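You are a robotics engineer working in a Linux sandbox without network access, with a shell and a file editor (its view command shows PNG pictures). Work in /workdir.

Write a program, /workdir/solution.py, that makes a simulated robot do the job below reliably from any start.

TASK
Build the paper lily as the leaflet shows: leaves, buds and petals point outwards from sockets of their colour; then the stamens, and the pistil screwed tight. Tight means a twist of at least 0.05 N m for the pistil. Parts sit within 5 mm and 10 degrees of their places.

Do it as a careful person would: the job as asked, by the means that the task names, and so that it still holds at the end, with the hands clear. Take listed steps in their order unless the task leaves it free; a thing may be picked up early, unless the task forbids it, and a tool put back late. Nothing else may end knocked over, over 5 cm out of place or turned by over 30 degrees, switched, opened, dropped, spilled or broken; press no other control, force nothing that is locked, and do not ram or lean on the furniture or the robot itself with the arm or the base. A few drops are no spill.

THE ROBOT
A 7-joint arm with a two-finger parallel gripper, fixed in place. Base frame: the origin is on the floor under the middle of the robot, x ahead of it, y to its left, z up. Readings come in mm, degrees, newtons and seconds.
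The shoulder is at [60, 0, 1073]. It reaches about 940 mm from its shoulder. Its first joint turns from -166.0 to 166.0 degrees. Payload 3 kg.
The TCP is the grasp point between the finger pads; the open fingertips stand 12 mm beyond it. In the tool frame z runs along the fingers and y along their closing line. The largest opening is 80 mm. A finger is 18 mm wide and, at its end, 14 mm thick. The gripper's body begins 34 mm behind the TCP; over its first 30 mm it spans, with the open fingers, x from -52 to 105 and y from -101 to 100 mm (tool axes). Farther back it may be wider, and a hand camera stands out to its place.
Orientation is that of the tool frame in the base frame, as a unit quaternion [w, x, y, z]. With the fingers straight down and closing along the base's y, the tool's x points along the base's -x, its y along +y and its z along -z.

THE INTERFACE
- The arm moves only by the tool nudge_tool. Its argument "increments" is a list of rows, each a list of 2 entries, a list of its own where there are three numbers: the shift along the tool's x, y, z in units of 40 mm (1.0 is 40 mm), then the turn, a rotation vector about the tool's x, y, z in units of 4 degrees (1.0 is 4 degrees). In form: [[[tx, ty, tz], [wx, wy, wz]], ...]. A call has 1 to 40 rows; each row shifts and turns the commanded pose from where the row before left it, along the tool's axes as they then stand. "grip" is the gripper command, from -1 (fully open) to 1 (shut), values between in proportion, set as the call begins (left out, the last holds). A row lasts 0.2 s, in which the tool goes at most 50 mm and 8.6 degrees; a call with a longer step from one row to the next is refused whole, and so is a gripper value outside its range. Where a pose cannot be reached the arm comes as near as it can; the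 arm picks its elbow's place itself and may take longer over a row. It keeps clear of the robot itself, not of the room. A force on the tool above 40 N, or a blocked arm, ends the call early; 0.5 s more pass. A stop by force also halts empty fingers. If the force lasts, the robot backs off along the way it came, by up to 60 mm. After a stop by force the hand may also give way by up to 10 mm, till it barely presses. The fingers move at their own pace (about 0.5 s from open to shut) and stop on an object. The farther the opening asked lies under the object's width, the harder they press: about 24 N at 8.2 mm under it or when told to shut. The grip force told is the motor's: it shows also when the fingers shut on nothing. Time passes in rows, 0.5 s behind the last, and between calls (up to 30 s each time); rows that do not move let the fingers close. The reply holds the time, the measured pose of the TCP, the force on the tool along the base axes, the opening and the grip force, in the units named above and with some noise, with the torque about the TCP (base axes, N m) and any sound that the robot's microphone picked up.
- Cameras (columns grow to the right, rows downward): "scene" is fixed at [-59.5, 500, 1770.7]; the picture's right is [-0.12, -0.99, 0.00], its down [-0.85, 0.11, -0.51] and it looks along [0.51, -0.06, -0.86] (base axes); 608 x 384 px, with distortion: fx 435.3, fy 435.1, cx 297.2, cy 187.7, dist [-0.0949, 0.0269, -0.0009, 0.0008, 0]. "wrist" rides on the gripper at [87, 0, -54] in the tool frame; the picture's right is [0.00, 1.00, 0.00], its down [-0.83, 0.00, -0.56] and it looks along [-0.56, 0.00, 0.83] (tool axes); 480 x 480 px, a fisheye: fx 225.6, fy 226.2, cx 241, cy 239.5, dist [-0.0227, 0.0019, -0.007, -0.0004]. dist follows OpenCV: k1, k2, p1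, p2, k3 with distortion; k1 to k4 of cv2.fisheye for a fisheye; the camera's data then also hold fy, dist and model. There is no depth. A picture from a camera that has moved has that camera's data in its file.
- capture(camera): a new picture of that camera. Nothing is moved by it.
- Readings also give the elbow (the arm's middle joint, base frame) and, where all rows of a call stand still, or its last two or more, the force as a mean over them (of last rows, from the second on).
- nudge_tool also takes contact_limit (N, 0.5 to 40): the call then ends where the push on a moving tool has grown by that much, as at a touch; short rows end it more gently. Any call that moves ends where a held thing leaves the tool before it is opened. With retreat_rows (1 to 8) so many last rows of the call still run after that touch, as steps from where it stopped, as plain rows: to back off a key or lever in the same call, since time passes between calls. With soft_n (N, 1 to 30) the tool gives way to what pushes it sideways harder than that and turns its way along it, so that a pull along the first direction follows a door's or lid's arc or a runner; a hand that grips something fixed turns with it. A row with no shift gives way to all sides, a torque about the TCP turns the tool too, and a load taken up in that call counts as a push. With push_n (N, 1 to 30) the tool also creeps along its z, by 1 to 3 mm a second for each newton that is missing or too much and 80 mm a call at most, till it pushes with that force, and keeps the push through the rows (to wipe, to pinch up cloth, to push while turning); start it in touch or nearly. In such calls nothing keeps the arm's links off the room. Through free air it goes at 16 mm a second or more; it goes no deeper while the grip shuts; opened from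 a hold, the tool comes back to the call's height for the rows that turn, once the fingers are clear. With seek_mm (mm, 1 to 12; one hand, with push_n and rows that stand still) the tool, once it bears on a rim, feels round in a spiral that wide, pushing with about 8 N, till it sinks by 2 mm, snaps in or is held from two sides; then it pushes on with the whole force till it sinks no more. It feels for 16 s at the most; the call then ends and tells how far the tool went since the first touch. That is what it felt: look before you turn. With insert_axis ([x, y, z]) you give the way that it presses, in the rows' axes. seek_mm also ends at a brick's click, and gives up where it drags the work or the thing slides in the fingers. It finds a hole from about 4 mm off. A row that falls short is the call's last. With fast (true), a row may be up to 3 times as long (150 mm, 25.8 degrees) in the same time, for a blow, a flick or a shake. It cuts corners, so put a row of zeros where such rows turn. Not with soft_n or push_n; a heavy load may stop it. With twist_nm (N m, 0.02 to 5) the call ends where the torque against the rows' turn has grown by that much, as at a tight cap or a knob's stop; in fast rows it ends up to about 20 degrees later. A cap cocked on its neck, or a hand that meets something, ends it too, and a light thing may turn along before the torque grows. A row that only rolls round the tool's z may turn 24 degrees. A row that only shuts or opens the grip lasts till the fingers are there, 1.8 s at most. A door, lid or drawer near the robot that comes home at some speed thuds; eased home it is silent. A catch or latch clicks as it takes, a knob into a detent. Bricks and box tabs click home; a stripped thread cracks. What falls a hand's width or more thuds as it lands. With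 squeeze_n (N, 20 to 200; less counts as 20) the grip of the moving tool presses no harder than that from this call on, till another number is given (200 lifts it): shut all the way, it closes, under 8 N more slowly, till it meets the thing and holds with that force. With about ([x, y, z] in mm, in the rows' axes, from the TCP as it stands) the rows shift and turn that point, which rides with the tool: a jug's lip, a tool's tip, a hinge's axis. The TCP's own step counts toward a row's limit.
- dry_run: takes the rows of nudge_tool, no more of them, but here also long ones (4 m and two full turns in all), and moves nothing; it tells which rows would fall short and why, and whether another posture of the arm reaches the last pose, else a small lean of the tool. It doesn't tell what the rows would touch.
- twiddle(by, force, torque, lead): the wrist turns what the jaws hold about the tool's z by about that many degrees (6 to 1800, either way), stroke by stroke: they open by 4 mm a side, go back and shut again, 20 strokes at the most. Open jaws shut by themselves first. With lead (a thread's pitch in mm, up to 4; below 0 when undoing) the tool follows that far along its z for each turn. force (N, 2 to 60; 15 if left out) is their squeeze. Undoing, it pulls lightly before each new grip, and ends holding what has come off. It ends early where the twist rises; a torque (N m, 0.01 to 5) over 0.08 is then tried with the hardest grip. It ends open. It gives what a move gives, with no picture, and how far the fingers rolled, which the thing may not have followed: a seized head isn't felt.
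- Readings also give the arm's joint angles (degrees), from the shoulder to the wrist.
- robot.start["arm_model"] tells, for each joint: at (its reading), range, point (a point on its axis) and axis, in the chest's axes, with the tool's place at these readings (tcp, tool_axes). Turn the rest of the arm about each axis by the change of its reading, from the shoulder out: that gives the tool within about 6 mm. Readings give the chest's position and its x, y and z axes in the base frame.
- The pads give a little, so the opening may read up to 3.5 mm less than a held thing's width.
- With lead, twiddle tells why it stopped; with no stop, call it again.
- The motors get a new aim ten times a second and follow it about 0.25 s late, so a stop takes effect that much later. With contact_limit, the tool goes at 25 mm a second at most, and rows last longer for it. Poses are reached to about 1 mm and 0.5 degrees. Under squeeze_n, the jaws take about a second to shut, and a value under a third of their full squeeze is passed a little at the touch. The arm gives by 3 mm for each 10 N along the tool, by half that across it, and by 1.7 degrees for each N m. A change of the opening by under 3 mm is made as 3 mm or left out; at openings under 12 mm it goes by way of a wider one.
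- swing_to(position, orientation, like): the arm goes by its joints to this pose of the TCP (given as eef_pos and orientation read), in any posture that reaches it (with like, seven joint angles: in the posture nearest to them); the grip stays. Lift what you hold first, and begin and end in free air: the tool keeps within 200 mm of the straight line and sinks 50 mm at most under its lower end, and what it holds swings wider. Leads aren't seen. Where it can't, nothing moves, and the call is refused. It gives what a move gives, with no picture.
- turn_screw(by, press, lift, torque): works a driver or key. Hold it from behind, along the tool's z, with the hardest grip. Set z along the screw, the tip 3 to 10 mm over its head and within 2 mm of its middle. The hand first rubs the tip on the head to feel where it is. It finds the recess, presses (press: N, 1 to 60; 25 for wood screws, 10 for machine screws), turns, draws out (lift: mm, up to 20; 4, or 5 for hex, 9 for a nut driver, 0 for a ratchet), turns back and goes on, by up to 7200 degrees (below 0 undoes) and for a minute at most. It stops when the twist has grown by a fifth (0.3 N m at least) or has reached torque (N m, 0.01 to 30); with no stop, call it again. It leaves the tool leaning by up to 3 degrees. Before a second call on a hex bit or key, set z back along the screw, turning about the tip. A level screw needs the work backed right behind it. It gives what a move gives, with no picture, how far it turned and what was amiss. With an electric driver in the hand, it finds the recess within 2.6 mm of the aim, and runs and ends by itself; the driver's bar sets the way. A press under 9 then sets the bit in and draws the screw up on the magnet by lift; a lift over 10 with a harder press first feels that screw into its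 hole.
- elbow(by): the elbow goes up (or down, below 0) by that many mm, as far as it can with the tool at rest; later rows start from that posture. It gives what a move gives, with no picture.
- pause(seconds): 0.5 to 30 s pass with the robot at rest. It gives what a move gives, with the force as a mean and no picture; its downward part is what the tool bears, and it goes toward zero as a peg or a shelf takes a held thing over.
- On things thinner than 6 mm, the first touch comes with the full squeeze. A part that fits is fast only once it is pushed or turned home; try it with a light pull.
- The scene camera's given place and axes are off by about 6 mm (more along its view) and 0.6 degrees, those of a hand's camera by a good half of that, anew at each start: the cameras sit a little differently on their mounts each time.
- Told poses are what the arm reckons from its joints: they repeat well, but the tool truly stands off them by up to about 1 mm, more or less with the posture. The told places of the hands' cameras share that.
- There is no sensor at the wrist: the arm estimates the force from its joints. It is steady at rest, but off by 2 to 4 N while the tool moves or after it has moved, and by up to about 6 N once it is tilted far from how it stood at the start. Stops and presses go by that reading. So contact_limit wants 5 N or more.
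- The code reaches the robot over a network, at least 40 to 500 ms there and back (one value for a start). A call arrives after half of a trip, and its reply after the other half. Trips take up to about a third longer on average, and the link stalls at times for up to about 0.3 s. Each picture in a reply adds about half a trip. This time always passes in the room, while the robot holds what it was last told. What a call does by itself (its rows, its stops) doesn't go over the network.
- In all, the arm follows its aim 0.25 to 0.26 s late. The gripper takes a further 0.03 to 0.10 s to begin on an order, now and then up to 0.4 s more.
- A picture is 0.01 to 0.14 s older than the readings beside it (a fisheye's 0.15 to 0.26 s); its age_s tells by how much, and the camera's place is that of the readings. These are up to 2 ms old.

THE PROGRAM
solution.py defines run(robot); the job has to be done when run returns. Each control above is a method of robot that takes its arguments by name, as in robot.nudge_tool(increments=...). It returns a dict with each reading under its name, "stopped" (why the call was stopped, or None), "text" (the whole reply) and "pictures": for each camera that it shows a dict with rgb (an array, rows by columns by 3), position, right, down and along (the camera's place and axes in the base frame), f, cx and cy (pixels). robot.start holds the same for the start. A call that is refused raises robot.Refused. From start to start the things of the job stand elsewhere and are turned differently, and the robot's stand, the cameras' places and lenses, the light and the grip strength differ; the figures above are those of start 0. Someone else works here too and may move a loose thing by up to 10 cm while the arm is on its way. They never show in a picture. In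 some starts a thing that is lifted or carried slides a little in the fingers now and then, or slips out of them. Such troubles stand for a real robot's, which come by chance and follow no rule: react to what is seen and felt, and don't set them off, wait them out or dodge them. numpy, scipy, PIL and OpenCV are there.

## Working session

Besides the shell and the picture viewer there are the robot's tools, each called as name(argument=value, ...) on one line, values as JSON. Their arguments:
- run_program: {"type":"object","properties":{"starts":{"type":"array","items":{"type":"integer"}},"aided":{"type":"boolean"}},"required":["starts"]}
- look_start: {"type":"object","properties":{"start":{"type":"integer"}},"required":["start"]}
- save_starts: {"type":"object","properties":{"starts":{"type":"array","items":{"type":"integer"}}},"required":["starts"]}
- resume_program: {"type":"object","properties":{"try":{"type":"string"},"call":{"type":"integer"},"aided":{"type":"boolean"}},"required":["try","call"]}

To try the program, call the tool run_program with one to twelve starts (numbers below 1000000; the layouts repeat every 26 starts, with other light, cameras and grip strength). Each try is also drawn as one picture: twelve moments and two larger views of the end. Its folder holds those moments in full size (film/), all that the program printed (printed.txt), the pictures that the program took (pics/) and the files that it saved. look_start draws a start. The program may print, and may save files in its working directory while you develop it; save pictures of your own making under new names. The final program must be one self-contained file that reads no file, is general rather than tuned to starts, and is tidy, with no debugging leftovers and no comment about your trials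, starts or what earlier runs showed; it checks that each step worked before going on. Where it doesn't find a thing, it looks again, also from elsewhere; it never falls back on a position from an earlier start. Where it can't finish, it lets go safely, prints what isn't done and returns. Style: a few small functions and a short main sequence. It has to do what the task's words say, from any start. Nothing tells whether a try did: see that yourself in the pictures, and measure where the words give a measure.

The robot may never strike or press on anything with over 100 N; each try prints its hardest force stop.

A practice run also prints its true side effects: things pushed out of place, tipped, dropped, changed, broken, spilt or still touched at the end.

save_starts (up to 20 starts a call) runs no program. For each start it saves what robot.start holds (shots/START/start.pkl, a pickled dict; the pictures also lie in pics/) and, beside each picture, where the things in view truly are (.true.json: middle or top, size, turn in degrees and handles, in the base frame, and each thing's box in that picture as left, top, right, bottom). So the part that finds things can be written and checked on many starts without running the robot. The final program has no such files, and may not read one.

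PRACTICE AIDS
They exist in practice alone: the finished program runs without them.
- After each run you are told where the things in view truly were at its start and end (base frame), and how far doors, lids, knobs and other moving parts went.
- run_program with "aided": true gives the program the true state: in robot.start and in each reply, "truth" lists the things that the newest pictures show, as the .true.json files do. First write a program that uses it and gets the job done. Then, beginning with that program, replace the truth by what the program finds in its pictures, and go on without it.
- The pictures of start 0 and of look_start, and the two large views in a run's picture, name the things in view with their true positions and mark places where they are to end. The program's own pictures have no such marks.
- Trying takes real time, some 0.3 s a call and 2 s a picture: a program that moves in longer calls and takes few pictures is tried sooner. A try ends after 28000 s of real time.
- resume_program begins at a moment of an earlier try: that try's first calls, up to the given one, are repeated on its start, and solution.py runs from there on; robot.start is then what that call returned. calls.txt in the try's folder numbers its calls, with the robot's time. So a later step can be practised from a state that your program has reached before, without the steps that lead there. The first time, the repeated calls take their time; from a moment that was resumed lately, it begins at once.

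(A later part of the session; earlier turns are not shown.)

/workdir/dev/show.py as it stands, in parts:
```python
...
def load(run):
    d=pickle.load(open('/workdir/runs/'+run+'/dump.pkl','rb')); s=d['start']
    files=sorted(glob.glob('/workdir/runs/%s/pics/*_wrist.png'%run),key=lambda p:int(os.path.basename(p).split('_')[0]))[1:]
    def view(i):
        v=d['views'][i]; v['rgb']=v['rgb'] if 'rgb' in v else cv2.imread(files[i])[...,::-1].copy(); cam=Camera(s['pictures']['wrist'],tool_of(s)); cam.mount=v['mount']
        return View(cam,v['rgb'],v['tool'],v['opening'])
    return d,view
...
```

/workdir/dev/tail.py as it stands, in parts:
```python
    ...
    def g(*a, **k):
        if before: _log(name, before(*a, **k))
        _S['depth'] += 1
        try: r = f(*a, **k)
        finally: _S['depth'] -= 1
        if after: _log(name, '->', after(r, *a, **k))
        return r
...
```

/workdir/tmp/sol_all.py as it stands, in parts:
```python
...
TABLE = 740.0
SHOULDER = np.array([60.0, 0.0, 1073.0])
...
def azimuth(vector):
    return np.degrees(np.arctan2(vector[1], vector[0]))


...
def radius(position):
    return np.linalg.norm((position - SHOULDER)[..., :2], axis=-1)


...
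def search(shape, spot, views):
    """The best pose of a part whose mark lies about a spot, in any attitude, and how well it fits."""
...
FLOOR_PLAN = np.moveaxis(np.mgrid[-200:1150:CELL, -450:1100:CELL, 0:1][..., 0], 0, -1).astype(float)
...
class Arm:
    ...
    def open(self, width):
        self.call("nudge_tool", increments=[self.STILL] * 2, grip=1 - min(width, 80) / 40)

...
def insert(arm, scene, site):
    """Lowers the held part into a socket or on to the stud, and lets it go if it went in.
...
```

```bash
cd /workdir; ./tr 047; ls runs/047_start15/pics | head -5; cat runs/047_start15/pics/000_scene.json | head -40; python3 - <<'EOF'
import cv2,numpy as np
a=cv2.imread('runs/047_start15/pics/000_scene.png'); b=cv2.imread('runs/047_start15/pics/000_wrist.png')
c=cv2.imread('runs/047_start14/pics/000_scene.png'); d=cv2.imread('runs/047_start14/pics/000_wrist.png')
r=lambda x:cv2.resize(x,(384,384))
cv2.imwrite('tmp/a.png',np.vstack([np.hstack([a,r(b)]),np.hstack([c,r(d)])]))
EOF
```

```text
047_start13 moves 24: 
047_start134 moves 32: c87 pink is not under fingers;c133 pink gone;c1277 stamen ring slipped;c1318 stamen ring gone;c1357 stamen ring slipped;c1400 stamen ring gone;c1470 stamen ring slipped;c1517 stamen ring gone;c1537 stamen ring lies where hand cannot get at it;c1557 stamen ring lies where hand cannot get at it;c1577 stamen ring lies where hand cannot get at it;c1597 stamen ring lies where hand cannot get at it;c1620 stamen ring lies where hand cannot get at it;c1647 stamen ring lies where hand cannot get at it;c1674 stamen ring lies where hand cannot get at it;c1702 stamen ring lies where hand cannot get at it;
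047_start14 moves 28: c658 pink slipped;c696 pink slipped;c737 pink gone;c1100 red gone;c1143 red gone;c1185 red gone;c1214 red lies where hand cannot get at it;
047_start142 moves 38: c448 bud gone;c1451 red slipped;
047_start15 moves 0: c244 stand is not to be seen;c482 stand is not to be seen;c700 stand is not to be seen;c943 stand is not to be seen;c1132 stand is not to be seen;c1348 stand is not to be seen;c1578 stand is not to be seen;c1796 stand is not to be seen;c2005 stand is not to be seen;c2210 stand is not to be seen;
047_start16 moves 20: 
000_scene.json
000_scene.png
000_wrist.json
000_wrist.png
005_wrist.json
{"position": [425.4, 365.0, 1596.5], "right": [-0.9991, 0.0413, 0.0], "down": [0.0303, 0.7328, -0.6798], "along": [-0.0281, -0.6792, -0.7334], "f": 446.6, "cx": 297.2, "cy": 187.7, "fy": 446.4, "dist": [-0.0949, 0.0269, -0.0009, 0.0008, 0], "model": "radial", "age_s": 0.074}
```

View /workdir/runs/047_start15/film.png

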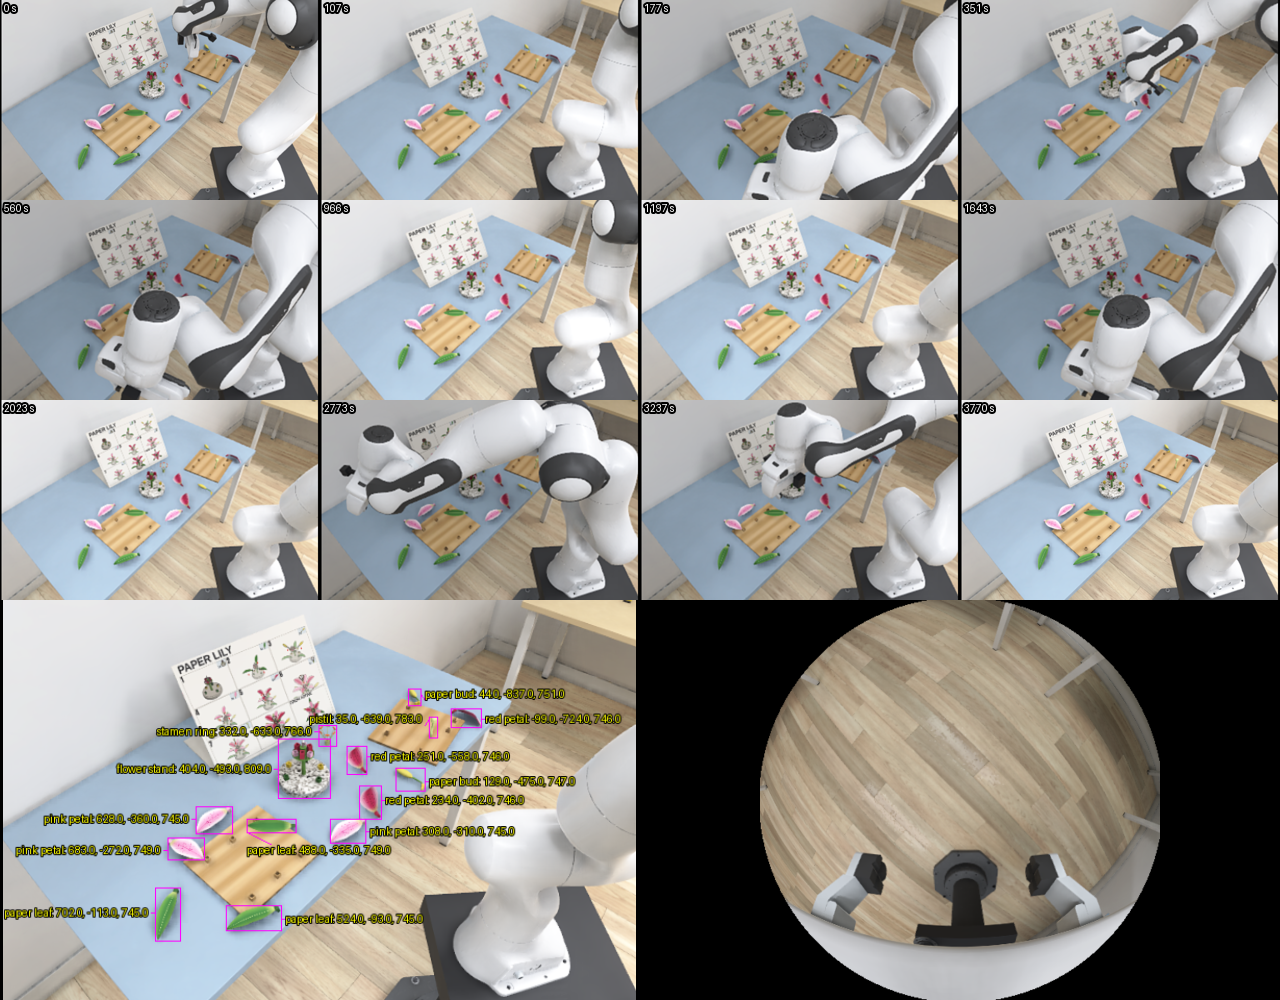

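```bash
cd /workdir && cat src/p2_vision.py
```

```text
# ---------------------------------------------------------------- pictures

# Typical values of log(blue / green) and log(red / green) under white light.
HUES = {"table": [(0.11, -0.13), (0.0, -0.13)], "white": [(0, 0), (-0.08, 0.04)],
        "wood": [(-0.2, 0.05), (-0.22, 0.16), (-0.38, 0.2)], "yellow": [(-0.5, 0.03), (-0.7, 0.1)],
        "green": [(-0.55, -0.4), (-0.3, -0.3)], "lime": [(-0.38, -0.13), (-0.22, -0.12)],
        "pink": [(0.11, 0.11), (0.18, 0.35), (0, 0.25)], "red": [(0.22, 0.7), (0, 0.6)],
        "orange": [(-0.42, 0.45), (-0.25, 0.35)]}
# How far each hue speaks for a colour.
COLOURS = {"table": {"table": 1}, "wood": {"wood": 1}, "stone": {"white": 1}, "crimson": {"red": 1},
           "orange": {"orange": 1, "pink": 0.8, "red": 0.6, "wood": 0.3}, "green": {"green": 1, "lime": 0.8},
           "lime": {"lime": 1, "green": 0.9, "yellow": 0.4}, "yellow": {"yellow": 1, "lime": 0.4},
           "pink": {"pink": 1, "white": 0.5}, "red": {"red": 1, "pink": 0.6, "white": 0.35},
           "blush": {"pink": 1, "red": -2}}


@lru_cache
def palette(colour):
    """How much each chroma looks like a colour, as a table."""
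    chromas = np.moveaxis(np.mgrid[-64:64, -64:64], 0, -1) / 50
    nearness = {name: sum(np.exp(-((chromas - hue) ** 2).sum(-1) / 0.007) for hue in hues)
                for name, hues in HUES.items()}
    likeness = sum(share * nearness[name] for name, share in COLOURS[colour].items()) / sum(nearness.values())
    return likeness.astype(np.float32)


def lookup(layer, pixels):
    flat = np.float32(pixels).reshape(-1, pixels.shape[-2], 2)
    return cv2.remap(layer, flat, None, cv2.INTER_LINEAR).reshape(pixels.shape[:-1] + layer.shape[2:])


class Camera:
    """The fisheye on the wrist."""
    NEAREST = 21  # it shows nothing that is closer

    def __init__(self, picture, tool):
        self.focus, self.centre = np.array([[picture["f"], picture["fy"]], [picture["cx"], picture["cy"]]])
        self.lens = [*picture["dist"][::-1], 1]
        told = shift(picture["position"])
        told[:3, :3] = Rotation.from_matrix(np.c_[picture["right"], picture["down"], picture["along"]]).as_matrix()
        self.mount = inverse(tool) @ told
        white = np.median(picture["rgb"][420:460, 200:280], axis=(0, 1))  # the gripper's body
        self.gain = np.float32(white[1] / white)
        rows, columns = np.indices(picture["rgb"].shape[:2])
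        self.open = np.float32(np.hypot(columns - self.centre[0], rows - self.centre[1]) < self.focus[0])

    def pixels(self, points):
        """Where points in the camera's frame show."""
        across = np.hypot(points[..., 0], points[..., 1]) + 1e-9
        angle = np.minimum(np.arctan2(across, points[..., 2]), 1.5)
        scale = angle * np.polyval(self.lens, angle ** 2) / across
        return points[..., :2] * scale[..., None] * self.focus + self.centre

    def outline(self, shape, pose):
        """Points on the borders between a shape's colours: their places on it, normals and colours."""
        pixels = self.pixels(apply(pose, shape.corners))
        fine = (pixels - pixels.min(0) + 4) * 3
        drawing = np.zeros(np.int32(fine.max(0)[::-1] + 13), np.uint8)
        sides, first = [], 0
        for index, piece in enumerate(shape.pieces):
            hull = first + cv2.convexHull(np.float32(fine[first:first + len(piece)]), returnPoints=False)[:, 0]
            cv2.fillConvexPoly(drawing, np.int32(fine[hull] * 16), int(shape.groups[index]), 8, 4)
            sides.append(np.c_[hull, np.roll(hull, -1), np.full(len(hull), index)])
            first += len(piece)
        starts, ends, owners = np.vstack(sides).T
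        runs = fine[ends] - fine[starts]
        lengths = np.linalg.norm(runs, axis=1) + 1e-9
        marks = np.arange(1, lengths.sum(), 5)
        side = np.searchsorted(np.cumsum(lengths), marks)
        share = (1 - (np.cumsum(lengths)[side] - marks) / lengths[side])[:, None]
        normals = runs[side, ::-1] * (1, -1) / lengths[side, None]
        probes = np.int32(fine[starts[side]] + runs[side] * share + np.multiply.outer([-3, -1, 2, 6], normals) + 0.5)
        inside = drawing[probes[..., 1], probes[..., 0]] == shape.groups[owners[side]]
        points = shape.corners[starts[side]] * (1 - share) + shape.corners[ends[side]] * share
        keep = inside[0] & inside[1] & ~inside[2] & ~inside[3] & (apply(pose, points)[:, 2] > self.NEAREST)
        return points[keep], normals[keep], shape.colours[owners[side]][keep]


class View:
    """A picture with the pose of the tool that took it."""

    def __init__(self, camera, rgb, tool, opening):
        self.camera, self.tool, self.opening = camera, tool, opening
        image = rgb * camera.gain
        self.image = np.where(rgb > 250, np.maximum(image, image[..., 1:2]), image)
        logs = np.log(cv2.GaussianBlur(self.image, (0, 0), 0.7) + 12)
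        self.chroma = np.uint8(np.clip((logs[..., [2, 0]] - logs[..., 1:2]) * 50 + 64.5, 0, 127))
        self.layers = {"dark": np.clip((160 - self.image.mean(-1)) / 120, 0, 1)}
        self.unexplained = camera.open.copy()
        self.depth = np.full_like(camera.open, 9999)  # how far off the things are that are known to be in view

    @cached_property
    def visible(self):
        mask = self.camera.open.copy()
        self.blot(mask, screen(self.opening), self.tool)
        return mask

    def pose(self, mount=None):
        return self.tool @ (self.camera.mount if mount is None else mount)

    def pixels(self, points):
        return self.camera.pixels(apply(inverse(self.pose()), points))

    def blot(self, mask, pieces, pose):
        """Clears what these pieces cover in a mask."""
        for piece in pieces:
            hull = cv2.convexHull(np.int32(self.pixels(apply(pose, piece)) + 0.5))
            cv2.fillConvexPoly(mask, hull, 0)
            cv2.polylines(mask, [hull], True, 0, 2)

    def behind(self, *things):
        """This view, for measuring what some things may partly hide."""
        points = apply(inverse(self.pose()), np.vstack([thing.skin for thing in things] + [-Z]))
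        columns, rows = np.int32(self.camera.pixels(points) + 0.5).clip(0, len(self.depth) - 1).T
        view, depth = copy(self), np.full_like(self.depth, 9999)
        np.minimum.at(depth, (rows, columns), np.float32(np.linalg.norm(points, axis=1)))
        near = cv2.morphologyEx(np.where(depth < 70, depth, 9999), cv2.MORPH_OPEN, np.ones((21, 21)))  # without gaps
        view.depth = np.minimum(self.depth, cv2.erode(np.minimum(depth, near), np.ones((7, 7))))
        return view

    def shows(self, points, pixels):
        """How far points in the camera's frame are in plain view."""
        return lookup(self.visible, pixels) * (lookup(self.depth, pixels) > np.linalg.norm(points, axis=-1) - 6)

    def layer(self, colour):
        if colour not in self.layers:
            self.layers[colour] = palette(colour)[self.chroma[..., 0], self.chroma[..., 1]]
        return self.layers[colour]

    def edges(self, shape, pose, reach):
        """For points on a shape's outline, the edge within reach: points, normals, edge pixels and weights."""
        points, normals, colours = self.camera.outline(shape, pose)
        pixels = self.camera.pixels(apply(pose, points))
        if len(points) and shape.name != "pads":
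            keep = self.shows(apply(pose, points), pixels) > 0.99
            points, normals, colours, pixels = points[keep], normals[keep], colours[keep], pixels[keep]
        if not len(points):
            return points, normals, pixels, np.zeros(0)
        steps = np.arange(-reach - 2.5, reach + 2.6, 0.5)
        lines = pixels[:, None] + normals[:, None] * steps[:, None]
        image, likeness = lookup(self.image, lines), np.zeros(lines.shape[:2])
        for colour in set(colours):
            likeness[colours == colour] = lookup(self.layer(colour), lines[colours == colour])
        slope = np.linalg.norm(image[:, 6:-4] - image[:, 4:-6], axis=2)
        drop = np.clip((likeness[:, :-10] + likeness[:, 2:-8] - likeness[:, 8:-2] - likeness[:, 10:]) / 1.2, 0.02, 1)
        merit = slope * drop * np.exp(-0.5 * (steps[5:-5] / reach) ** 2)
        rows, best = np.arange(len(points)), merit.argmax(1)
        for _ in range(2):
            best = np.clip(best, 1, slope.shape[1] - 2)
            before, top, after = (slope[rows, best + step] for step in (-1, 0, 1))
            bend = np.minimum(before - 2 * top + after, -1e-6)
            offset = steps[5:-5][best] + np.clip((before - after) / bend / 4, -1, 1)
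            best = best + np.argmax([before, top, after], 0) - 1
        return points, normals, pixels + normals * offset[:, None], np.clip(merit.max(1) / 10, 0, 1)


# ---------------------------------------------------------------- fitting shapes to pictures

def align(scene, doubt, reaches):
    """Finds the unknowns with which the outlines lie on the edges, and the share of outline that does.

    scene(unknowns) lists (view, shape, pose in the camera); doubt tells how far each unknown may be from 0.
    """
    unknowns = np.zeros(len(doubt))
    for reach in reaches:
        found = [view.edges(shape, pose, reach) for view, shape, pose in scene(unknowns)]
        sure = np.concatenate([weights for *_, weights in found])
        share = np.concatenate([np.full(len(weights), 25 / max(len(weights), 25)) for *_, weights in found])

        def misses(values):
            return np.concatenate([((view.camera.pixels(apply(pose, points)) - targets) * normals).sum(1)
                                   for (view, _, pose), (points, normals, targets, _) in zip(scene(values), found)])

        miss = misses(unknowns)
        slopes = np.transpose([misses(unknowns + step) - miss for step in np.diag(doubt) / 1000]) * 1000
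        change, noise = np.zeros(len(doubt)), 0.25 * reach
        for _ in range(4):
            weighted = slopes.T * sure * share / (noise ** 2 + (miss + slopes @ change) ** 2)
            change = -np.linalg.solve(weighted @ slopes + np.eye(len(doubt)), weighted @ miss + unknowns / doubt)
        unknowns = unknowns + change * doubt
    return unknowns, (sure / (1 + misses(unknowns) ** 4)).sum() / max(len(sure), 30)


WIDE = (16, 12, 8, 5, 3, 2, 1.5)  # reaches, in pixels, for an outline that may be far off


def refine(shape, pose, views, doubt=(6, 10), reaches=(6, 4, 3, 2, 1.5), held=False):
    """The pose near a given one that fits the views best, and how well it does.

    A held part's pose is in the tool frame, and it turns about the pads.
    """
    pivot = shift(7 * Z if held else pose[:3, 3])

    def moved(twist):
        return twisted(pivot, twist) @ inverse(pivot) @ pose

    def scene(twist):
        return [(view, shape, inverse(view.camera.mount if held else view.pose()) @ moved(twist)) for view in views]
    twist, quality = align(scene, np.repeat(doubt, 6 // len(doubt)), reaches)
    return moved(twist), quality


def track(shape, pose, views, doubt, held=False):
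    """The fit close to a known pose, unless one farther off is clearly better."""
    near = refine(shape, pose, views, doubt, (5, 3, 2, 1.5), held)
    far = refine(shape, pose, views, np.multiply(doubt, 6), WIDE, held)
    return far if far[1] > max(1.3 * near[1], 0.4) else near


def calibrate(camera, views, stand=None):
    """Finds how the camera really sits, from the pads and, if given, from the stand."""
    mount = camera.mount

    def scene(unknowns):
        moved = twisted(mount, unknowns[:6])
        seen = [(view, pads(view.opening), inverse(moved)) for view in views[:3]]
        return seen + [(view, STAND, inverse(view.pose(moved)) @ twisted(stand.pose, unknowns[6:]))
                       for view in views if stand]
    reaches = (5, 3, 2, 1.5, 1.5) if stand else WIDE
    unknowns, _ = align(scene, np.r_[4, 4, 4, 0.4, 0.4, 0.4, 4, 4, 1, 0.2, 0.2, 5], reaches)
    camera.mount = twisted(mount, unknowns[:6])
    if stand:
        stand.pose = twisted(stand.pose, unknowns[6:])


def agreement(shape, poses, views):
    """For many poses, the share of a shape that shows in its own colours, less the share that does not."""
    points, normals, colours = shape.probes
    total = 0
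    for view in views:
        local = inverse(view.pose()) @ poses
        spots = points @ local[:, :3, :3].transpose(0, 2, 1) + local[:, None, :3, 3]
        pixels = view.camera.pixels(spots)
        facing = abs(np.einsum("pnd,pd->pn", normals @ local[:, :3, :3].transpose(0, 2, 1), spots[:, 0]))
        area = facing / np.linalg.norm(spots[:, :1], axis=2) * view.shows(spots, pixels)
        for colour in set(colours):
            own = colours == colour
            total += (area[:, own] * (2 * lookup(view.layer(colour), pixels[:, own]) - 0.8)).sum(1)
    return total / len(views)


# What gives each part away: a patch's place on it, colour and size, and the heights at which it may be.
MARKS = {RED: ((50, 0, 22), "crimson", 12, (12, 24, 40)), PINK: ((50, 0, 18), "blush", 12, (12, 24, 40)),
         LEAF: ((54, 0, 18), "green", 12, (12, 24, 40)), BUD: ((55, 0, 24), "yellow", 8, (9, 20, 32, 45)),
         PISTIL: ((0, 0, 60), "lime", 3, (8, 17, 60, 70)), STAMENS: ((0, 0, 9), "lime", 3, (9, 18))}


def absurdity(shape, pose):
    """How much it speaks against a fit that it lies in the table."""
    return max(0, TABLE - 5 - apply(pose, shape.corners)[:, 2].min()) / 20


def search(shape, spot, views):
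    """The best pose of a part whose mark lies about a spot, in any attitude, and how well it fits."""
    random, from_mark = np.random.default_rng(0), shift(np.negative(MARKS[shape][0]))
    attitudes = list(product(range(0, 360, 15), (-15, 15), range(0, 360, 30)))
    poses = np.tile(shift(spot), (len(attitudes), 1, 1))
    poses[:, :3, :3] = Rotation.from_euler("ZYX", attitudes, degrees=True).as_matrix()
    poses = poses[np.argsort(-agreement(shape, poses @ from_mark, views))[:40]]
    for size in np.geomspace(1, 0.2, 9):
        trials = np.repeat(poses, 12, 0)
        noise = random.normal(size=(len(trials), 6)) * size * (np.arange(len(trials)) % 12 > 0)[:, None]
        trials[:, :3, :3] = Rotation.from_rotvec(noise[:, 3:] * 0.2).as_matrix() @ trials[:, :3, :3]
        trials[:, :3, 3] += noise[:, :3] * 4
        scores = agreement(shape, trials @ from_mark, views).reshape(-1, 12)
        poses = trials.reshape(-1, 12, 4, 4)[np.arange(len(scores)), scores.argmax(1)]
    starts = []
    for pose in poses[np.argsort(-scores.max(1))]:
        if len(starts) < 5 and all(apart(pose, other)[1] > 20 for other in starts):
            starts.append(pose)
    if shape in (STAMENS, PISTIL):
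        starts += [shift(spot) @ turn(Z, yaw) for yaw in (0, 20, 40)]
    poses, qualities = zip(*(refine(shape, pose @ from_mark, views, reaches=(4, 3, 2, 1.5)) for pose in starts))
    qualities = np.subtract(qualities, [absurdity(shape, pose) for pose in poses])
    best = np.argmax(qualities + agreement(shape, np.array(poses), views))
    return poses[best], qualities[best]


# ---------------------------------------------------------------- the table from above

CELL = 4
FLOOR_PLAN = np.moveaxis(np.mgrid[-200:1150:CELL, -450:1100:CELL, 0:1][..., 0], 0, -1).astype(float)


def plan_view(views, height, *colours):
    """Maps of how much the views agree on each colour at a height above the table."""
    totals, weights = 0, 1e-12
    for view in views:
        points = apply(inverse(view.pose()), FLOOR_PLAN + (TABLE + height) * Z)
        pixels = view.camera.pixels(points)
        weight = lookup(view.visible, pixels) / (points ** 2).sum(-1) ** 1.5
        totals = totals + weight * [lookup(view.layer(colour) * view.unexplained, pixels) for colour in colours]
        weights = weights + weight
    return totals / weights


def cell_of(points):
    cells = np.int32((points - FLOOR_PLAN[0, 0])[..., :2] / CELL + 0.5)
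    return tuple(np.clip(cells, 0, np.subtract(FLOOR_PLAN.shape[:2], 1)).T)


def footprint(points, margin):
    """The cells under the hull of some points, widened by a margin."""
    cells = np.zeros(FLOOR_PLAN.shape[:2], np.uint8)
    cv2.fillConvexPoly(cells, cv2.convexHull(np.int32((points - FLOOR_PLAN[0, 0])[:, 1::-1] / CELL + 0.5)), 1)
    if margin < 0:
        return ndimage.distance_transform_edt(cells) * CELL > -margin
    return ndimage.distance_transform_edt(1 - cells) * CELL <= margin


def peak(values):
    return np.unravel_index(values.argmax(), values.shape)


def scan(shape, contrast, yaws):
    """The flat pose in which a shape's rim has most contrast inside and least outside."""
    best, centre = [], np.array([70, 70])
    for yaw in yaws:
        corners = apply(turn(Z, yaw), shape.corners) + FLOOR_PLAN[tuple(centre)]
        inner, body, outer = (1.0 * footprint(corners, margin)[:141, :141] for margin in (-16, 0, 16))
        scores = cv2.filter2D(contrast, -1, 2 * body - inner - outer, borderType=cv2.BORDER_CONSTANT)
        best.append((scores.max(), yaw, peak(scores)))
    _, yaw, cell = max(best)
    return shift(FLOOR_PLAN[cell] + TABLE * Z) @ turn(Z, yaw)


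def nearest(views, spot, count=4):
    """The views that show a spot best."""
    def remoteness(view):
        hidden = 1 - lookup(view.visible, view.pixels(spot + box((-25, -25, 0), (25, 25, 0)))).mean()
        return np.linalg.norm(view.pose()[:3, 3] - spot) + 500 * hidden
    return sorted(views, key=remoteness)[:count]


def find_furniture(views):
    """The table top as a map, the leaflet and the boards."""
    table, white = plan_view(views, 0, "table", "stone")
    labels, _ = ndimage.label(ndimage.binary_opening(table > 0.6, iterations=3))
    top = footprint(FLOOR_PLAN[labels == np.bincount(labels[labels > 0]).argmax()], 0)
    leaflet, boards = Thing(EASEL, scan(LEAFLET, (white - table) * top, range(0, 180, 3))), []
    table, wood = plan_view(views, 10, "table", "wood")
    for _ in range(2):
        pose = scan(BOARD, (wood - table) * top, range(0, 180, 3))
        boards.append(Thing(BOARD, refine(BOARD, pose, nearest(views, pose[:3, 3]), FLAT)[0]))
        wood[footprint(boards[-1].skin, 0)] = 0
    return top, leaflet, boards


def find_stand(flower, views, area):
    """The pose of the stand, with all that is mounted on it, and how well it fits."""
    table, wood = plan_view(views, 22, "table", "wood")
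    pose = scan(STAND, (1 - 2 * table - wood) * area, [0])
    close = nearest(views, pose[:3, 3])
    fits = [refine(flower, pose @ turn(Z, yaw), close, (4, 4, 1, 0.1, 0.1, 15)) for yaw in range(0, 360, 30)]
    return max(fits, key=lambda fit: fit[1])


def find_holders(views, board):
    """The empty wooden sockets on a board, by their dark holes."""
    dark = plan_view(views, 20, "dark")[0]
    contrast = (dark - ndimage.median_filter(dark, 7)) * footprint(board.skin, -14)
    peaks = (contrast == ndimage.maximum_filter(contrast, 7)) & (contrast > 0.22)
    fits = [refine(HOLDER, placed(board.pose, spot + (TABLE + 24.1) * Z), nearest(views, spot + TABLE * Z),
                   (3, 3, 0.5, 0.01, 0.01, 0.01), (3, 2, 1.5)) for spot in FLOOR_PLAN[peaks]]
    return [Thing(HOLDER, pose) for pose, quality in fits if quality > 0.24]


def find_parts(shape, count, views, area, heights, known):
    """Up to so many more parts of one shape, with their marks at about these heights within an area of the map."""
    _, colour, size, _ = MARKS[shape]
    votes = np.array([ndimage.gaussian_filter(plan_view(views, height, colour)[0] * area, size / CELL)
                      for height in heights])
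    fits = []
    for _ in range(count + 4):
        level, *cell = peak(votes)
        if votes[level][tuple(cell)] < 0.08 or sum(quality > 0.75 for _, quality in fits) == count:
            break
        spot = FLOOR_PLAN[tuple(cell)] + (TABLE + heights[level]) * Z
        pose, quality = search(shape, spot, nearest(views, spot))
        votes[:, footprint(spot[None], 2 * size + 8)] = 0
        if quality > 0.25:
            fits.append((pose, quality))
        if quality > 0.5:
            votes[:, footprint(apply(pose, shape.corners), 8)] = 0
    parts = []
    for pose, _ in sorted(fits, key=lambda fit: -fit[1]):
        found = Thing(shape, pose)
        if len(parts) < count and all(np.linalg.norm(found.middle - part.middle) > 20 for part in parts + known):
            parts.append(found)
    for view, part in product(views, parts):
        view.blot(view.unexplained, shape.pieces, part.pose)
    return parts
```

```bash
cd /workdir && cat > tmp/t.py <<'EOF'
import sys; sys.path.insert(0,'dev')
from show import *
import glob,re,pickle
seen={}
for f in sorted(glob.glob('/workdir/runs/04[4-7]_*/dump.pkl')):
    n=int(re.search(r'start(\d+)',f).group(1))%26
    if n in seen: continue
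    d=pickle.load(open(f,'rb')); s=d['start']; c=s['pictures']['scene']; p=np.array(c['position']); a=np.array(c['along'])
    aim=p+a*(TABLE-p[2])/a[2]; th=d['scenes'][0][1]; top=d['scenes'][0][2]
    az=[azimuth(t[2][:3,3]-SHOULDER) for t in th if t[0]=='loose']; st=[t[2] for t in th if t[0]=='stand'][0]
    cells=FLOOR_PLAN[top]; near=cells[radius(cells)<900]-SHOULDER; ta=np.degrees(np.arctan2(near[:,1],near[:,0]))
    seen[n]='cam %s aim %s az %.0f r%.0f | stand az %.0f parts %.0f..%.0f | table %.0f..%.0f nearest %.0f | chest %s eef %s'%(p.round(),aim[:2].round(),azimuth(aim-SHOULDER),radius(aim),azimuth(st[:3,3]-SHOULDER),min(az),max(az),ta.min(),ta.max(),radius(cells).min(),np.round(s['chest position']),np.round(s['eef_pos']))
for n in sorted(seen): print(n,seen[n])
EOF
./py tmp/t.py; python3 - <<'EOF'
import cv2,numpy as np,glob,os
fs=sorted(glob.glob('/workdir/runs/047_start15/pics/*_wrist.png'),key=lambda p:int(os.path.basename(p).split('_')[0]))[:12]
ims=[cv2.resize(cv2.imread(f),(330,330),interpolation=cv2.INTER_AREA) for f in fs]
cv2.imwrite('/workdir/tmp/a.png',np.vstack([np.hstack(ims[i:i+4]) for i in (0,4,8)]))
EOF
```

```text
0 cam [ 580. -546. 1575.] aim [490. 314.] az 36 r533 | stand az 40 parts -1..72 | table -17..102 nearest 389 | chest [   0.    0. 1073.] eef [376. 307. 996.]
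1 cam [-966.  548. 2121.] aim [392. 446.] az 53 r556 | stand az 57 parts -5..97 | table -18..111 nearest 290 | chest [  -0.    0. 1073.] eef [472. 111. 998.]
2 cam [ 484. -382. 1715.] aim [522. 312.] az 34 r557 | stand az 27 parts -14..83 | table -24..107 nearest 293 | chest [   0.   -0. 1073.] eef [ 143.  388. 1005.]
3 cam [ 791. -840. 1712.] aim [520. 211.] az 25 r506 | stand az 29 parts -8..84 | table -22..101 nearest 344 | chest [   0.   -0. 1073.] eef [ 363.  360. 1055.]
4 cam [ 858. -302. 1695.] aim [581. 193.] az 20 r556 | stand az 31 parts -11..71 | table -23..102 nearest 338 | chest [   0.    0. 1073.] eef [ 477.   87. 1050.]
5 cam [-692.  590. 1585.] aim [541. 344.] az 36 r591 | stand az 31 parts -11..88 | table -24..108 nearest 293 | chest [   0.    0. 1073.] eef [ 485.  -22. 1013.]
6 cam [ 541. -499. 1570.] aim [434. 329.] az 41 r498 | stand az 38 parts -3..83 | table -24..107 nearest 293 | chest [   0.   -0. 1073.] eef [ 329.  432. 1012.]
8 cam [ 577. -515. 1445.] aim [395. 350.] az 46 r484 | stand az 44 parts -12..96 | table -22..111 nearest 290 | chest [   0.    0. 1073.] eef [ 343.  443. 1098.]
9 cam [ 932. -512. 1511.] aim [547. 310.] az 33 r577 | stand az 40 parts -4..63 | table -18..100 nearest 386 | chest [  -0.    0. 1073.] eef [ 410.   64. 1090.]
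10 cam [ 787. -752. 1684.] aim [471. 322.] az 38 r523 | stand az 40 parts -3..82 | table -18..108 nearest 341 | chest [   0.   -0. 1073.] eef [ 399.  329. 1033.]
11 cam [ 480. -640. 1444.] aim [524. 297.] az 33 r550 | stand az 38 parts -10..89 | table -20..106 nearest 341 | chest [   0.   -0. 1073.] eef [ 409.  281. 1071.]
12 cam [ 721. -353. 1557.] aim [400. 358.] az 46 r494 | stand az 41 parts -1..91 | table -21..105 nearest 290 | chest [   0.   -0. 1073.] eef [ 301.  472. 1097.]
13 cam [  976. -1186.  1856.] aim [464. 413.] az 46 r578 | stand az 30 parts -8..76 | table -24..107 nearest 293 | chest [  -0.    0. 1073.] eef [ 193.  369. 1079.]
14 cam [ 630. -556. 1797.] aim [226. 449.] az 70 r479 | stand az 66 parts 13..107 | table -13..111 nearest 287 | chest [   0.   -0. 1073.] eef [ 103.  468. 1091.]
15 cam [ 425.  365. 1596.] aim [ 393. -428.] az -52 r542 | stand az -49 parts -63..-8 | table -65..12 nearest 345 | chest [   0.    0. 1073.] eef [ 241. -455. 1006.]
16 cam [-850.  638. 2167.] aim [443. 441.] az 49 r584 | stand az 47 parts 6..100 | table -18..111 nearest 290 | chest [   0.   -0. 1073.] eef [ 483.   66. 1085.]
```

View /workdir/tmp/a.png

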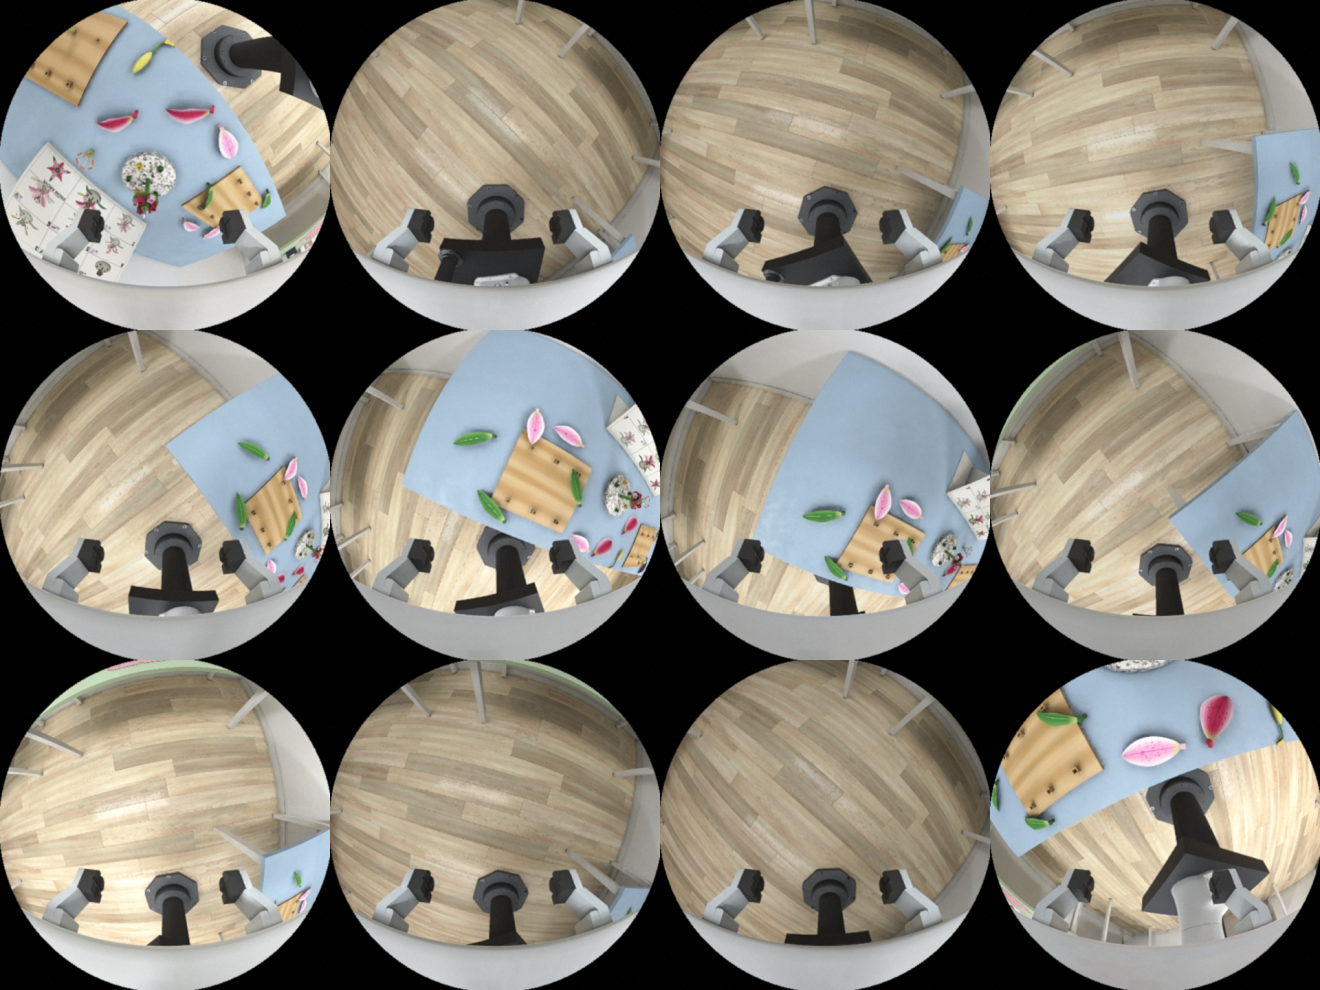

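```bash
cd /workdir && W=165 ./lg 047_start134 1255 1560 | grep -v "locate_stand\|follow board\|search\|free_hand" | head -110
```

```text
c1261 f349 find_again stamen ring v 272 273 q 0.95 (0.95 0.94) d -0.3 -2.1 1.5 -1.0 -0.5 0.3
c1261 inspect -> stamen ring 817.2 -142.9 740.3 124.6 0.2 -0.2 r770 low 0.2
c1261 carry 0.0 r-0l-0o stand(635.2 342.1 852.7 -62.2 0.0 0.1) gap 0.0
c1266 f350 pick stamen ring v 274 q 0.93 d -0.5 -0.3 -0.2 -0.0 0.3 -0.1
c1266 f351 pick stamen ring v 272 273 274 q 0.93 d -0.1 -0.1 -0.3 0.0 0.1 -0.1
c1271 sq20 op 45.2 g20 F -0.7 -1.5 2.1 
c1275 f352 fit_held stamen ring v 275 q 0.89 (0.89 0.89) d 0.4 -0.6 -0.3 0.3 0.2 -0.0
c1275 take_hold -> held-plan 0.2 -0.3 -0.2 0.3 0.1 -0.1
c1275 insert stand(635.2 342.1 852.7 -62.2 0.0 0.1) gap 0.0
c1276 SOUND ['heard: thud']
c1276 {} op 28.5 g0 F -0.6 -0.8 0.2 stopped in row 4: the held thing left the tool; the commanded pose is now the measured one
c1276 swing_over 
c1277 TROUBLE the stamen ring slipped out of the fingers
c1292 advance === stamen ring m11 cpu131 285MB
c1299 f355 find_again stamen ring v 280 281 q 0.00 (0.00 0.03) d -0.0 0.1 0.1 -0.1 -0.1 0.1
c1305 f358 find_again stamen ring v 280 281 282 283 q 0.00 (0.00 0.02) d -0.2 0.2 -0.3 -0.5 -1.3 -1.0
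c1305 seek 
c1318 gather 
c1318 TROUBLE the stamen ring is not where it was
c1334 advance === stamen ring m11 cpu134 285MB
c1341 f362 find_again stamen ring v 292 293 q 0.92 (0.92 0.92) d -0.3 0.1 1.7 0.3 -0.1 -0.1
c1341 inspect -> stamen ring 829.8 -152.7 746.7 -98.6 0.2 -72.5 r813 low -0.4
c1341 carry 32.4 r90l0o table16(93.7 531.9 747.1 -51.1 0.2 -72.5) gap 0.0
c1346 f363 pick stamen ring v 294 q 0.78 d -0.7 0.2 0.4 -0.1 0.7 -0.1
c1346 f364 pick stamen ring v 292 293 294 q 0.85 d -0.0 0.0 -0.2 -0.1 0.1 -0.1
c1351 sq20 op 45.6 g20 F -0.5 -1.2 2.0 
c1355 f365 fit_held stamen ring v 295 q 0.71 (0.71 0.71) d 0.5 0.2 -1.1 -0.2 0.1 -0.1
c1355 take_hold -> held-plan 0.6 0.0 -0.7 -0.5 -0.1 0.0
c1355 lay table16(93.7 531.9 747.1 -51.1 0.2 -72.5)
c1356 SOUND ['heard: thud']
c1356 {} op 22.0 g0 F -0.6 -0.8 1.5 stopped in row 14: the held thing left the tool; the commanded pose is now the measured on
c1356 swing_over 
c1357 TROUBLE the stamen ring slipped out of the fingers
c1373 advance === stamen ring m11 cpu138 285MB
c1380 f368 find_again stamen ring v 300 301 q 0.04 (0.04 0.05) d -0.2 -0.2 -0.6 -0.8 -2.0 -3.1
c1387 f371 find_again stamen ring v 300 301 302 303 q 0.04 (0.04 0.09) d 0.1 2.3 0.3 -5.0 1.3 -3.7
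c1387 seek 
c1400 gather 
c1400 TROUBLE the stamen ring is not where it was
c1416 advance === stamen ring m11 cpu142 285MB
c1423 f376 find_again stamen ring v 312 313 q 0.90 (0.90 0.90) d -0.0 -0.5 1.7 -0.2 -0.2 -0.3
c1423 inspect -> stamen ring 841.3 89.6 746.6 -22.1 0.1 -72.3 r800 low -0.2
c1423 carry 20.1 r80l-0i table2(56.1 606.0 740.0 58.4 0.0 0.0) gap 0.0
c1429 f377 pick stamen ring v 314 q 0.92 d -0.3 0.4 -0.0 0.1 -0.2 0.1
c1429 f378 pick stamen ring v 312 313 314 q 0.88 d -0.1 0.1 -0.1 0.1 -0.1 0.2
c1433 sq20 op 45.6 g21 F -0.6 -0.1 2.7 
c1437 f379 fit_held stamen ring v 315 q 0.90 (0.90 0.90) d 0.2 -0.2 0.4 -0.2 0.5 0.2
c1437 take_hold -> held-plan 0.2 -0.2 0.6 -0.0 0.3 0.3
c1437 lay table2(56.1 606.0 740.0 58.4 0.0 0.0)
c1441 f380 fit_held stamen ring v 316 q 0.93 (0.93 0.93) d 0.1 0.1 -0.4 0.0 -0.3 -0.2
c1445 let_go off 0.6 -0.2 -0.1 -0.0 0.1 0.1
c1447 advance === stamen ring m11 cpu144 285MB
c1454 f381 find_again stamen ring v 317 318 q 0.94 (0.94 0.94) d 0.3 0.8 -0.1 0.2 -0.0 0.0
c1454 inspect -> stamen ring 56.4 606.8 739.9 58.4 -0.2 0.1 r606 low -0.1
c1454 carry 0.0 r-0l0o stand(635.3 341.7 852.9 -2.4 -0.1 0.1) gap 0.0
c1459 f382 pick stamen ring v 319 q 0.91 d 0.3 -0.5 -0.3 -0.2 -0.2 0.0
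c1459 f383 pick stamen ring v 317 318 319 q 0.92 d 0.3 -0.1 0.0 -0.1 -0.3 -0.1
c1464 sq20 op 45.2 g20 F -0.7 0.0 1.5 
c1468 f384 fit_held stamen ring v 320 q 0.85 (0.85 0.86) d -0.2 -0.2 -0.3 0.2 -0.0 0.1
c1468 take_hold -> held-plan -0.3 -0.4 -0.9 0.5 -0.1 0.3
c1468 insert stand(635.3 341.7 852.9 -2.4 -0.1 0.1) gap 0.0
c1469 {} op 28.5 g0 F -0.9 -0.4 1.0 stopped in row 20: the held thing left the tool; the commanded pose is now the measured on
c1469 swing_over 
c1470 TROUBLE the stamen ring slipped out of the fingers
c1483 swing_over 
c1485 swing_to {} op 0.0 g32 F 0.1 -0.7 -0.1 
c1488 advance === stamen ring m11 cpu148 285MB
c1497 f386 follow flower v 325 326 q 0.42 (0.42 0.43) d -0.1 -0.1 -0.0 0.0 -0.0 -0.0
c1497 f387 find_again stamen ring v 325 326 q 0.03 (0.03 0.05) d 0.3 0.3 0.1 -1.6 1.7 -1.2
c1505 f389 follow flower v 327 328 q 0.58 (0.58 0.59) d 0.3 -0.3 -0.0 0.0 -0.0 -0.1
c1505 f390 find_again stamen ring v 325 326 327 328 q 0.05 (0.05 0.08) d -0.1 -0.2 -0.3 1.1 -0.4 -0.3
c1505 seek 
c1517 gather 
c1517 TROUBLE the stamen ring is not where it was
c1531 advance === stamen ring m11 cpu157 338MB
c1537 f403 follow flower v 337 338 q 0.63 (0.63 0.64) d 0.3 0.2 0.0 0.0 -0.0 0.0
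c1537 f404 find_again stamen ring v 337 338 q 0.72 (0.72 0.73) d 0.1 0.1 0.6 0.2 0.0 0.2
c1537 inspect -> stamen ring 624.3 364.5 888.0 -128.6 -39.1 -104.2 r677 low 115.3
c1537 carry none
c1537 coax 
c1537 stroke -> op0 x-14 about x0 -90 none
c1537 stroke -> op16 x-14 about x0 -90 none
c1537 stroke -> op0 x0 about x-14 -35 none
c1537 stroke -> op16 x0 about x-14 -35 none
c1537 stroke -> op0 x0 about x-14 -120 none
c1537 stroke -> op16 x0 about x-14 -120 none
c1537 stroke -> op0 x-14 about x0 -35 none
c1537 stroke -> op16 x-14 about x0 -35 none
c1537 stroke -> op0 x0 about x-14 -60 none
c1537 stroke -> op16 x0 about x-14 -60 none
c1537 stroke -> op0 x0 about x-14 90 none
c1537 stroke -> op16 x0 about x-14 90 none
c1537 stroke -> op0 x0 about x-14 -90 none
c1537 stroke -> op16 x0 about x-14 -90 none
c1537 stroke -> op0 x0 about x-14 -20 none
c1537 stroke -> op16 x0 about x-14 -20 none
c1537 stroke -> op0 x-14 about x0 60 none
c1537 stroke -> op16 x-14 about x0 60 none
c1537 stroke -> op0 x0 about x-14 60 none
c1537 stroke -> op16 x0 about x-14 60 none
c1537 stroke -> op0 x0 about x-14 35 none
c1537 stroke -> op16 x0 about x-14 35 none
c1537 stroke -> op0 x-14 about x0 20 none
c1537 stroke -> op16 x-14 about x0 20 none
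c1537 stroke -> op0 x-14 about x0 35 none
c1537 stroke -> op16 x-14 about x0 35 none
c1537 stroke -> op0 x-14 about x0 -20 none
c1537 stroke -> op16 x-14 about x0 -20 none
c1537 stroke -> op0 x0 about x-14 20 none
c1537 stroke -> op16 x0 about x-14 20 none
```

```bash
cd /workdir && cat > tmp/sl.py <<'EOF'
import glob,re,collections
tot=collections.defaultdict(lambda:[0,0]); runs=[]
for f in sorted(glob.glob('runs/0[34]*_*/log.txt')):
    if int(f[5:8])<33: continue
    L=open(f).read().split('\n'); name=None; seq=[]; grip=''; sq=''
    for l in L:
        m=re.search(r'inspect -> (\D+) ',l)
        if m: name=m.group(1)
        m=re.search(r' carry \S+ (\S+)',l)
        if m: grip=m.group(1)
        m=re.search(r"squeeze_n': (2\d)} op ([\d.]+) g(\d+)",l)
        if m: sq=m.group(3)
        if 'take_hold -> ' in l: seq.append([name,0,grip,sq,l.split()[0]])
        if 'slipped out' in l and 'TROUBLE' in l and seq: seq[-1][1]=1
    runs.append((f[5:-8],seq))
    for s in seq: tot[s[0]][0]+=1; tot[s[0]][1]+=s[1]
print(dict(tot))
for r,seq in runs:
    if any(s[1] for s in seq): print(r,''.join((s[0][0].upper() if s[1] else s[0][0]) if s[0]!='pistil' else 'Xx'[1-s[1]] for s in seq),[ (s[2],s[3],s[4]) for s in seq if s[1] and s[0][0]=='s'])
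print(len(runs),'runs')
EOF
python3 tmp/sl.py
```

```text
{'pink petal': [363, 25], 'red petal': [507, 22], 'leaf': [344, 18], 'bud': [410, 11], 'stamen ring': [58, 4], 'pistil': [149, 5]}
033_start26 PppppPpppppprrrrrrrrrrrrRrrrrrrrRrlLllLlll []
034_start31 lllllllllllllrrrrrrrR []
035_start28 lllbbbbppPprrrrrrrsxx []
035_start35 lllllLlllBbbbbbbbbbppp []
036_start35 X []
037_start27 pllxllBbbbbbb []
037_start28 lllbbbbbpPPpppPpprrXRrrrrrs []
037_start35 llllbbbbpppXpprrr []
038_start28 lllbbbbbBbbbBbbbbBbbppPxXppprrxrRrrsx []
038_start32 bllLllbbbbpppprrrrsx []
038_start35 lLllbbbbpppxpprxxrrrsxxx []
040_start53 plL []
040_start55 RpbllllllLllbbbbppppprrrrrrrsx []
040_start62 lllllbbbbPpppPpppxpprrrrXxrrsx []
040_start63 llllbbbbppprrrrrrRrrsxxx []
041_start53 pllxllxbbbbPppprrrrrrrrsx []
042_start81 rpbllLllbbbbppppPx []
042_start83 rrlLllbbbbbbPxppxppxx []
042_start84 blLlllllbbbbpppPxxxxxxxxxxxxxxxxxxxxxxxxxxxxxxxlllbbbppp []
042_start86 pllllllbbbbPpppPpprrrRrr []
042_start87 lllbBbbbbbbbPxppxxxpp []
043_start104 bllllbbBBbbpPpppprrrrrrsx []
043_start105 PllxlLxbbbbpppp []
043_start106 slLlLlbbbbbbppprrxRrrrrrsx []
043_start107 rpbllllbbbbpppPpprrrr []
043_start108 rrplllbbbbpPprrrrr []
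043_start109 rrlllBbBBxx []
043_start111 rlllLllllllbbbbbpppprxrrRrrsx []
043_start89 lllbbbbppprrrrRrrrrrsx []
044_start105 pllxllxbbbbpppprrrRsx []
044_start107 rpbLllllbbbbbppprrrrrsx []
044_start108 rpllllbbbbppprrrrrRrrrsx []
045_start114 llllbbbbppxppprRrrrrxrrsx []
045_start115 rlllbbbbPpppprrRrrrrrsx []
046_start133 RpbrlllLLxLslbbbbpPppppprRrrrRrrSsx [('r-0l0o', '19', 'c1776')]
046_start135 rrlllbbbbppppppRrrRrrRrrrrsx []
046_start136 blllllbbbbbpppPpprrrrrsx []
047_start134 rplllbbbbpppprrrrrSSsS [('r-0l-0o', '20', 'c1275'), ('r90l0o', '20', 'c1355'), ('r-0l0o', '20', 'c1468')]
047_start14 rrblllbbbbppPPpprrrrrrrrsx []
047_start142 rllllbbbbbbbbbbbbbbbbbbpppprrrrRrrsx []
85 runs
```

```bash
cd /workdir && S=520 P=40 C=2 ./py dev/show.py 047_start134 f404
```

```text
(no output)
```

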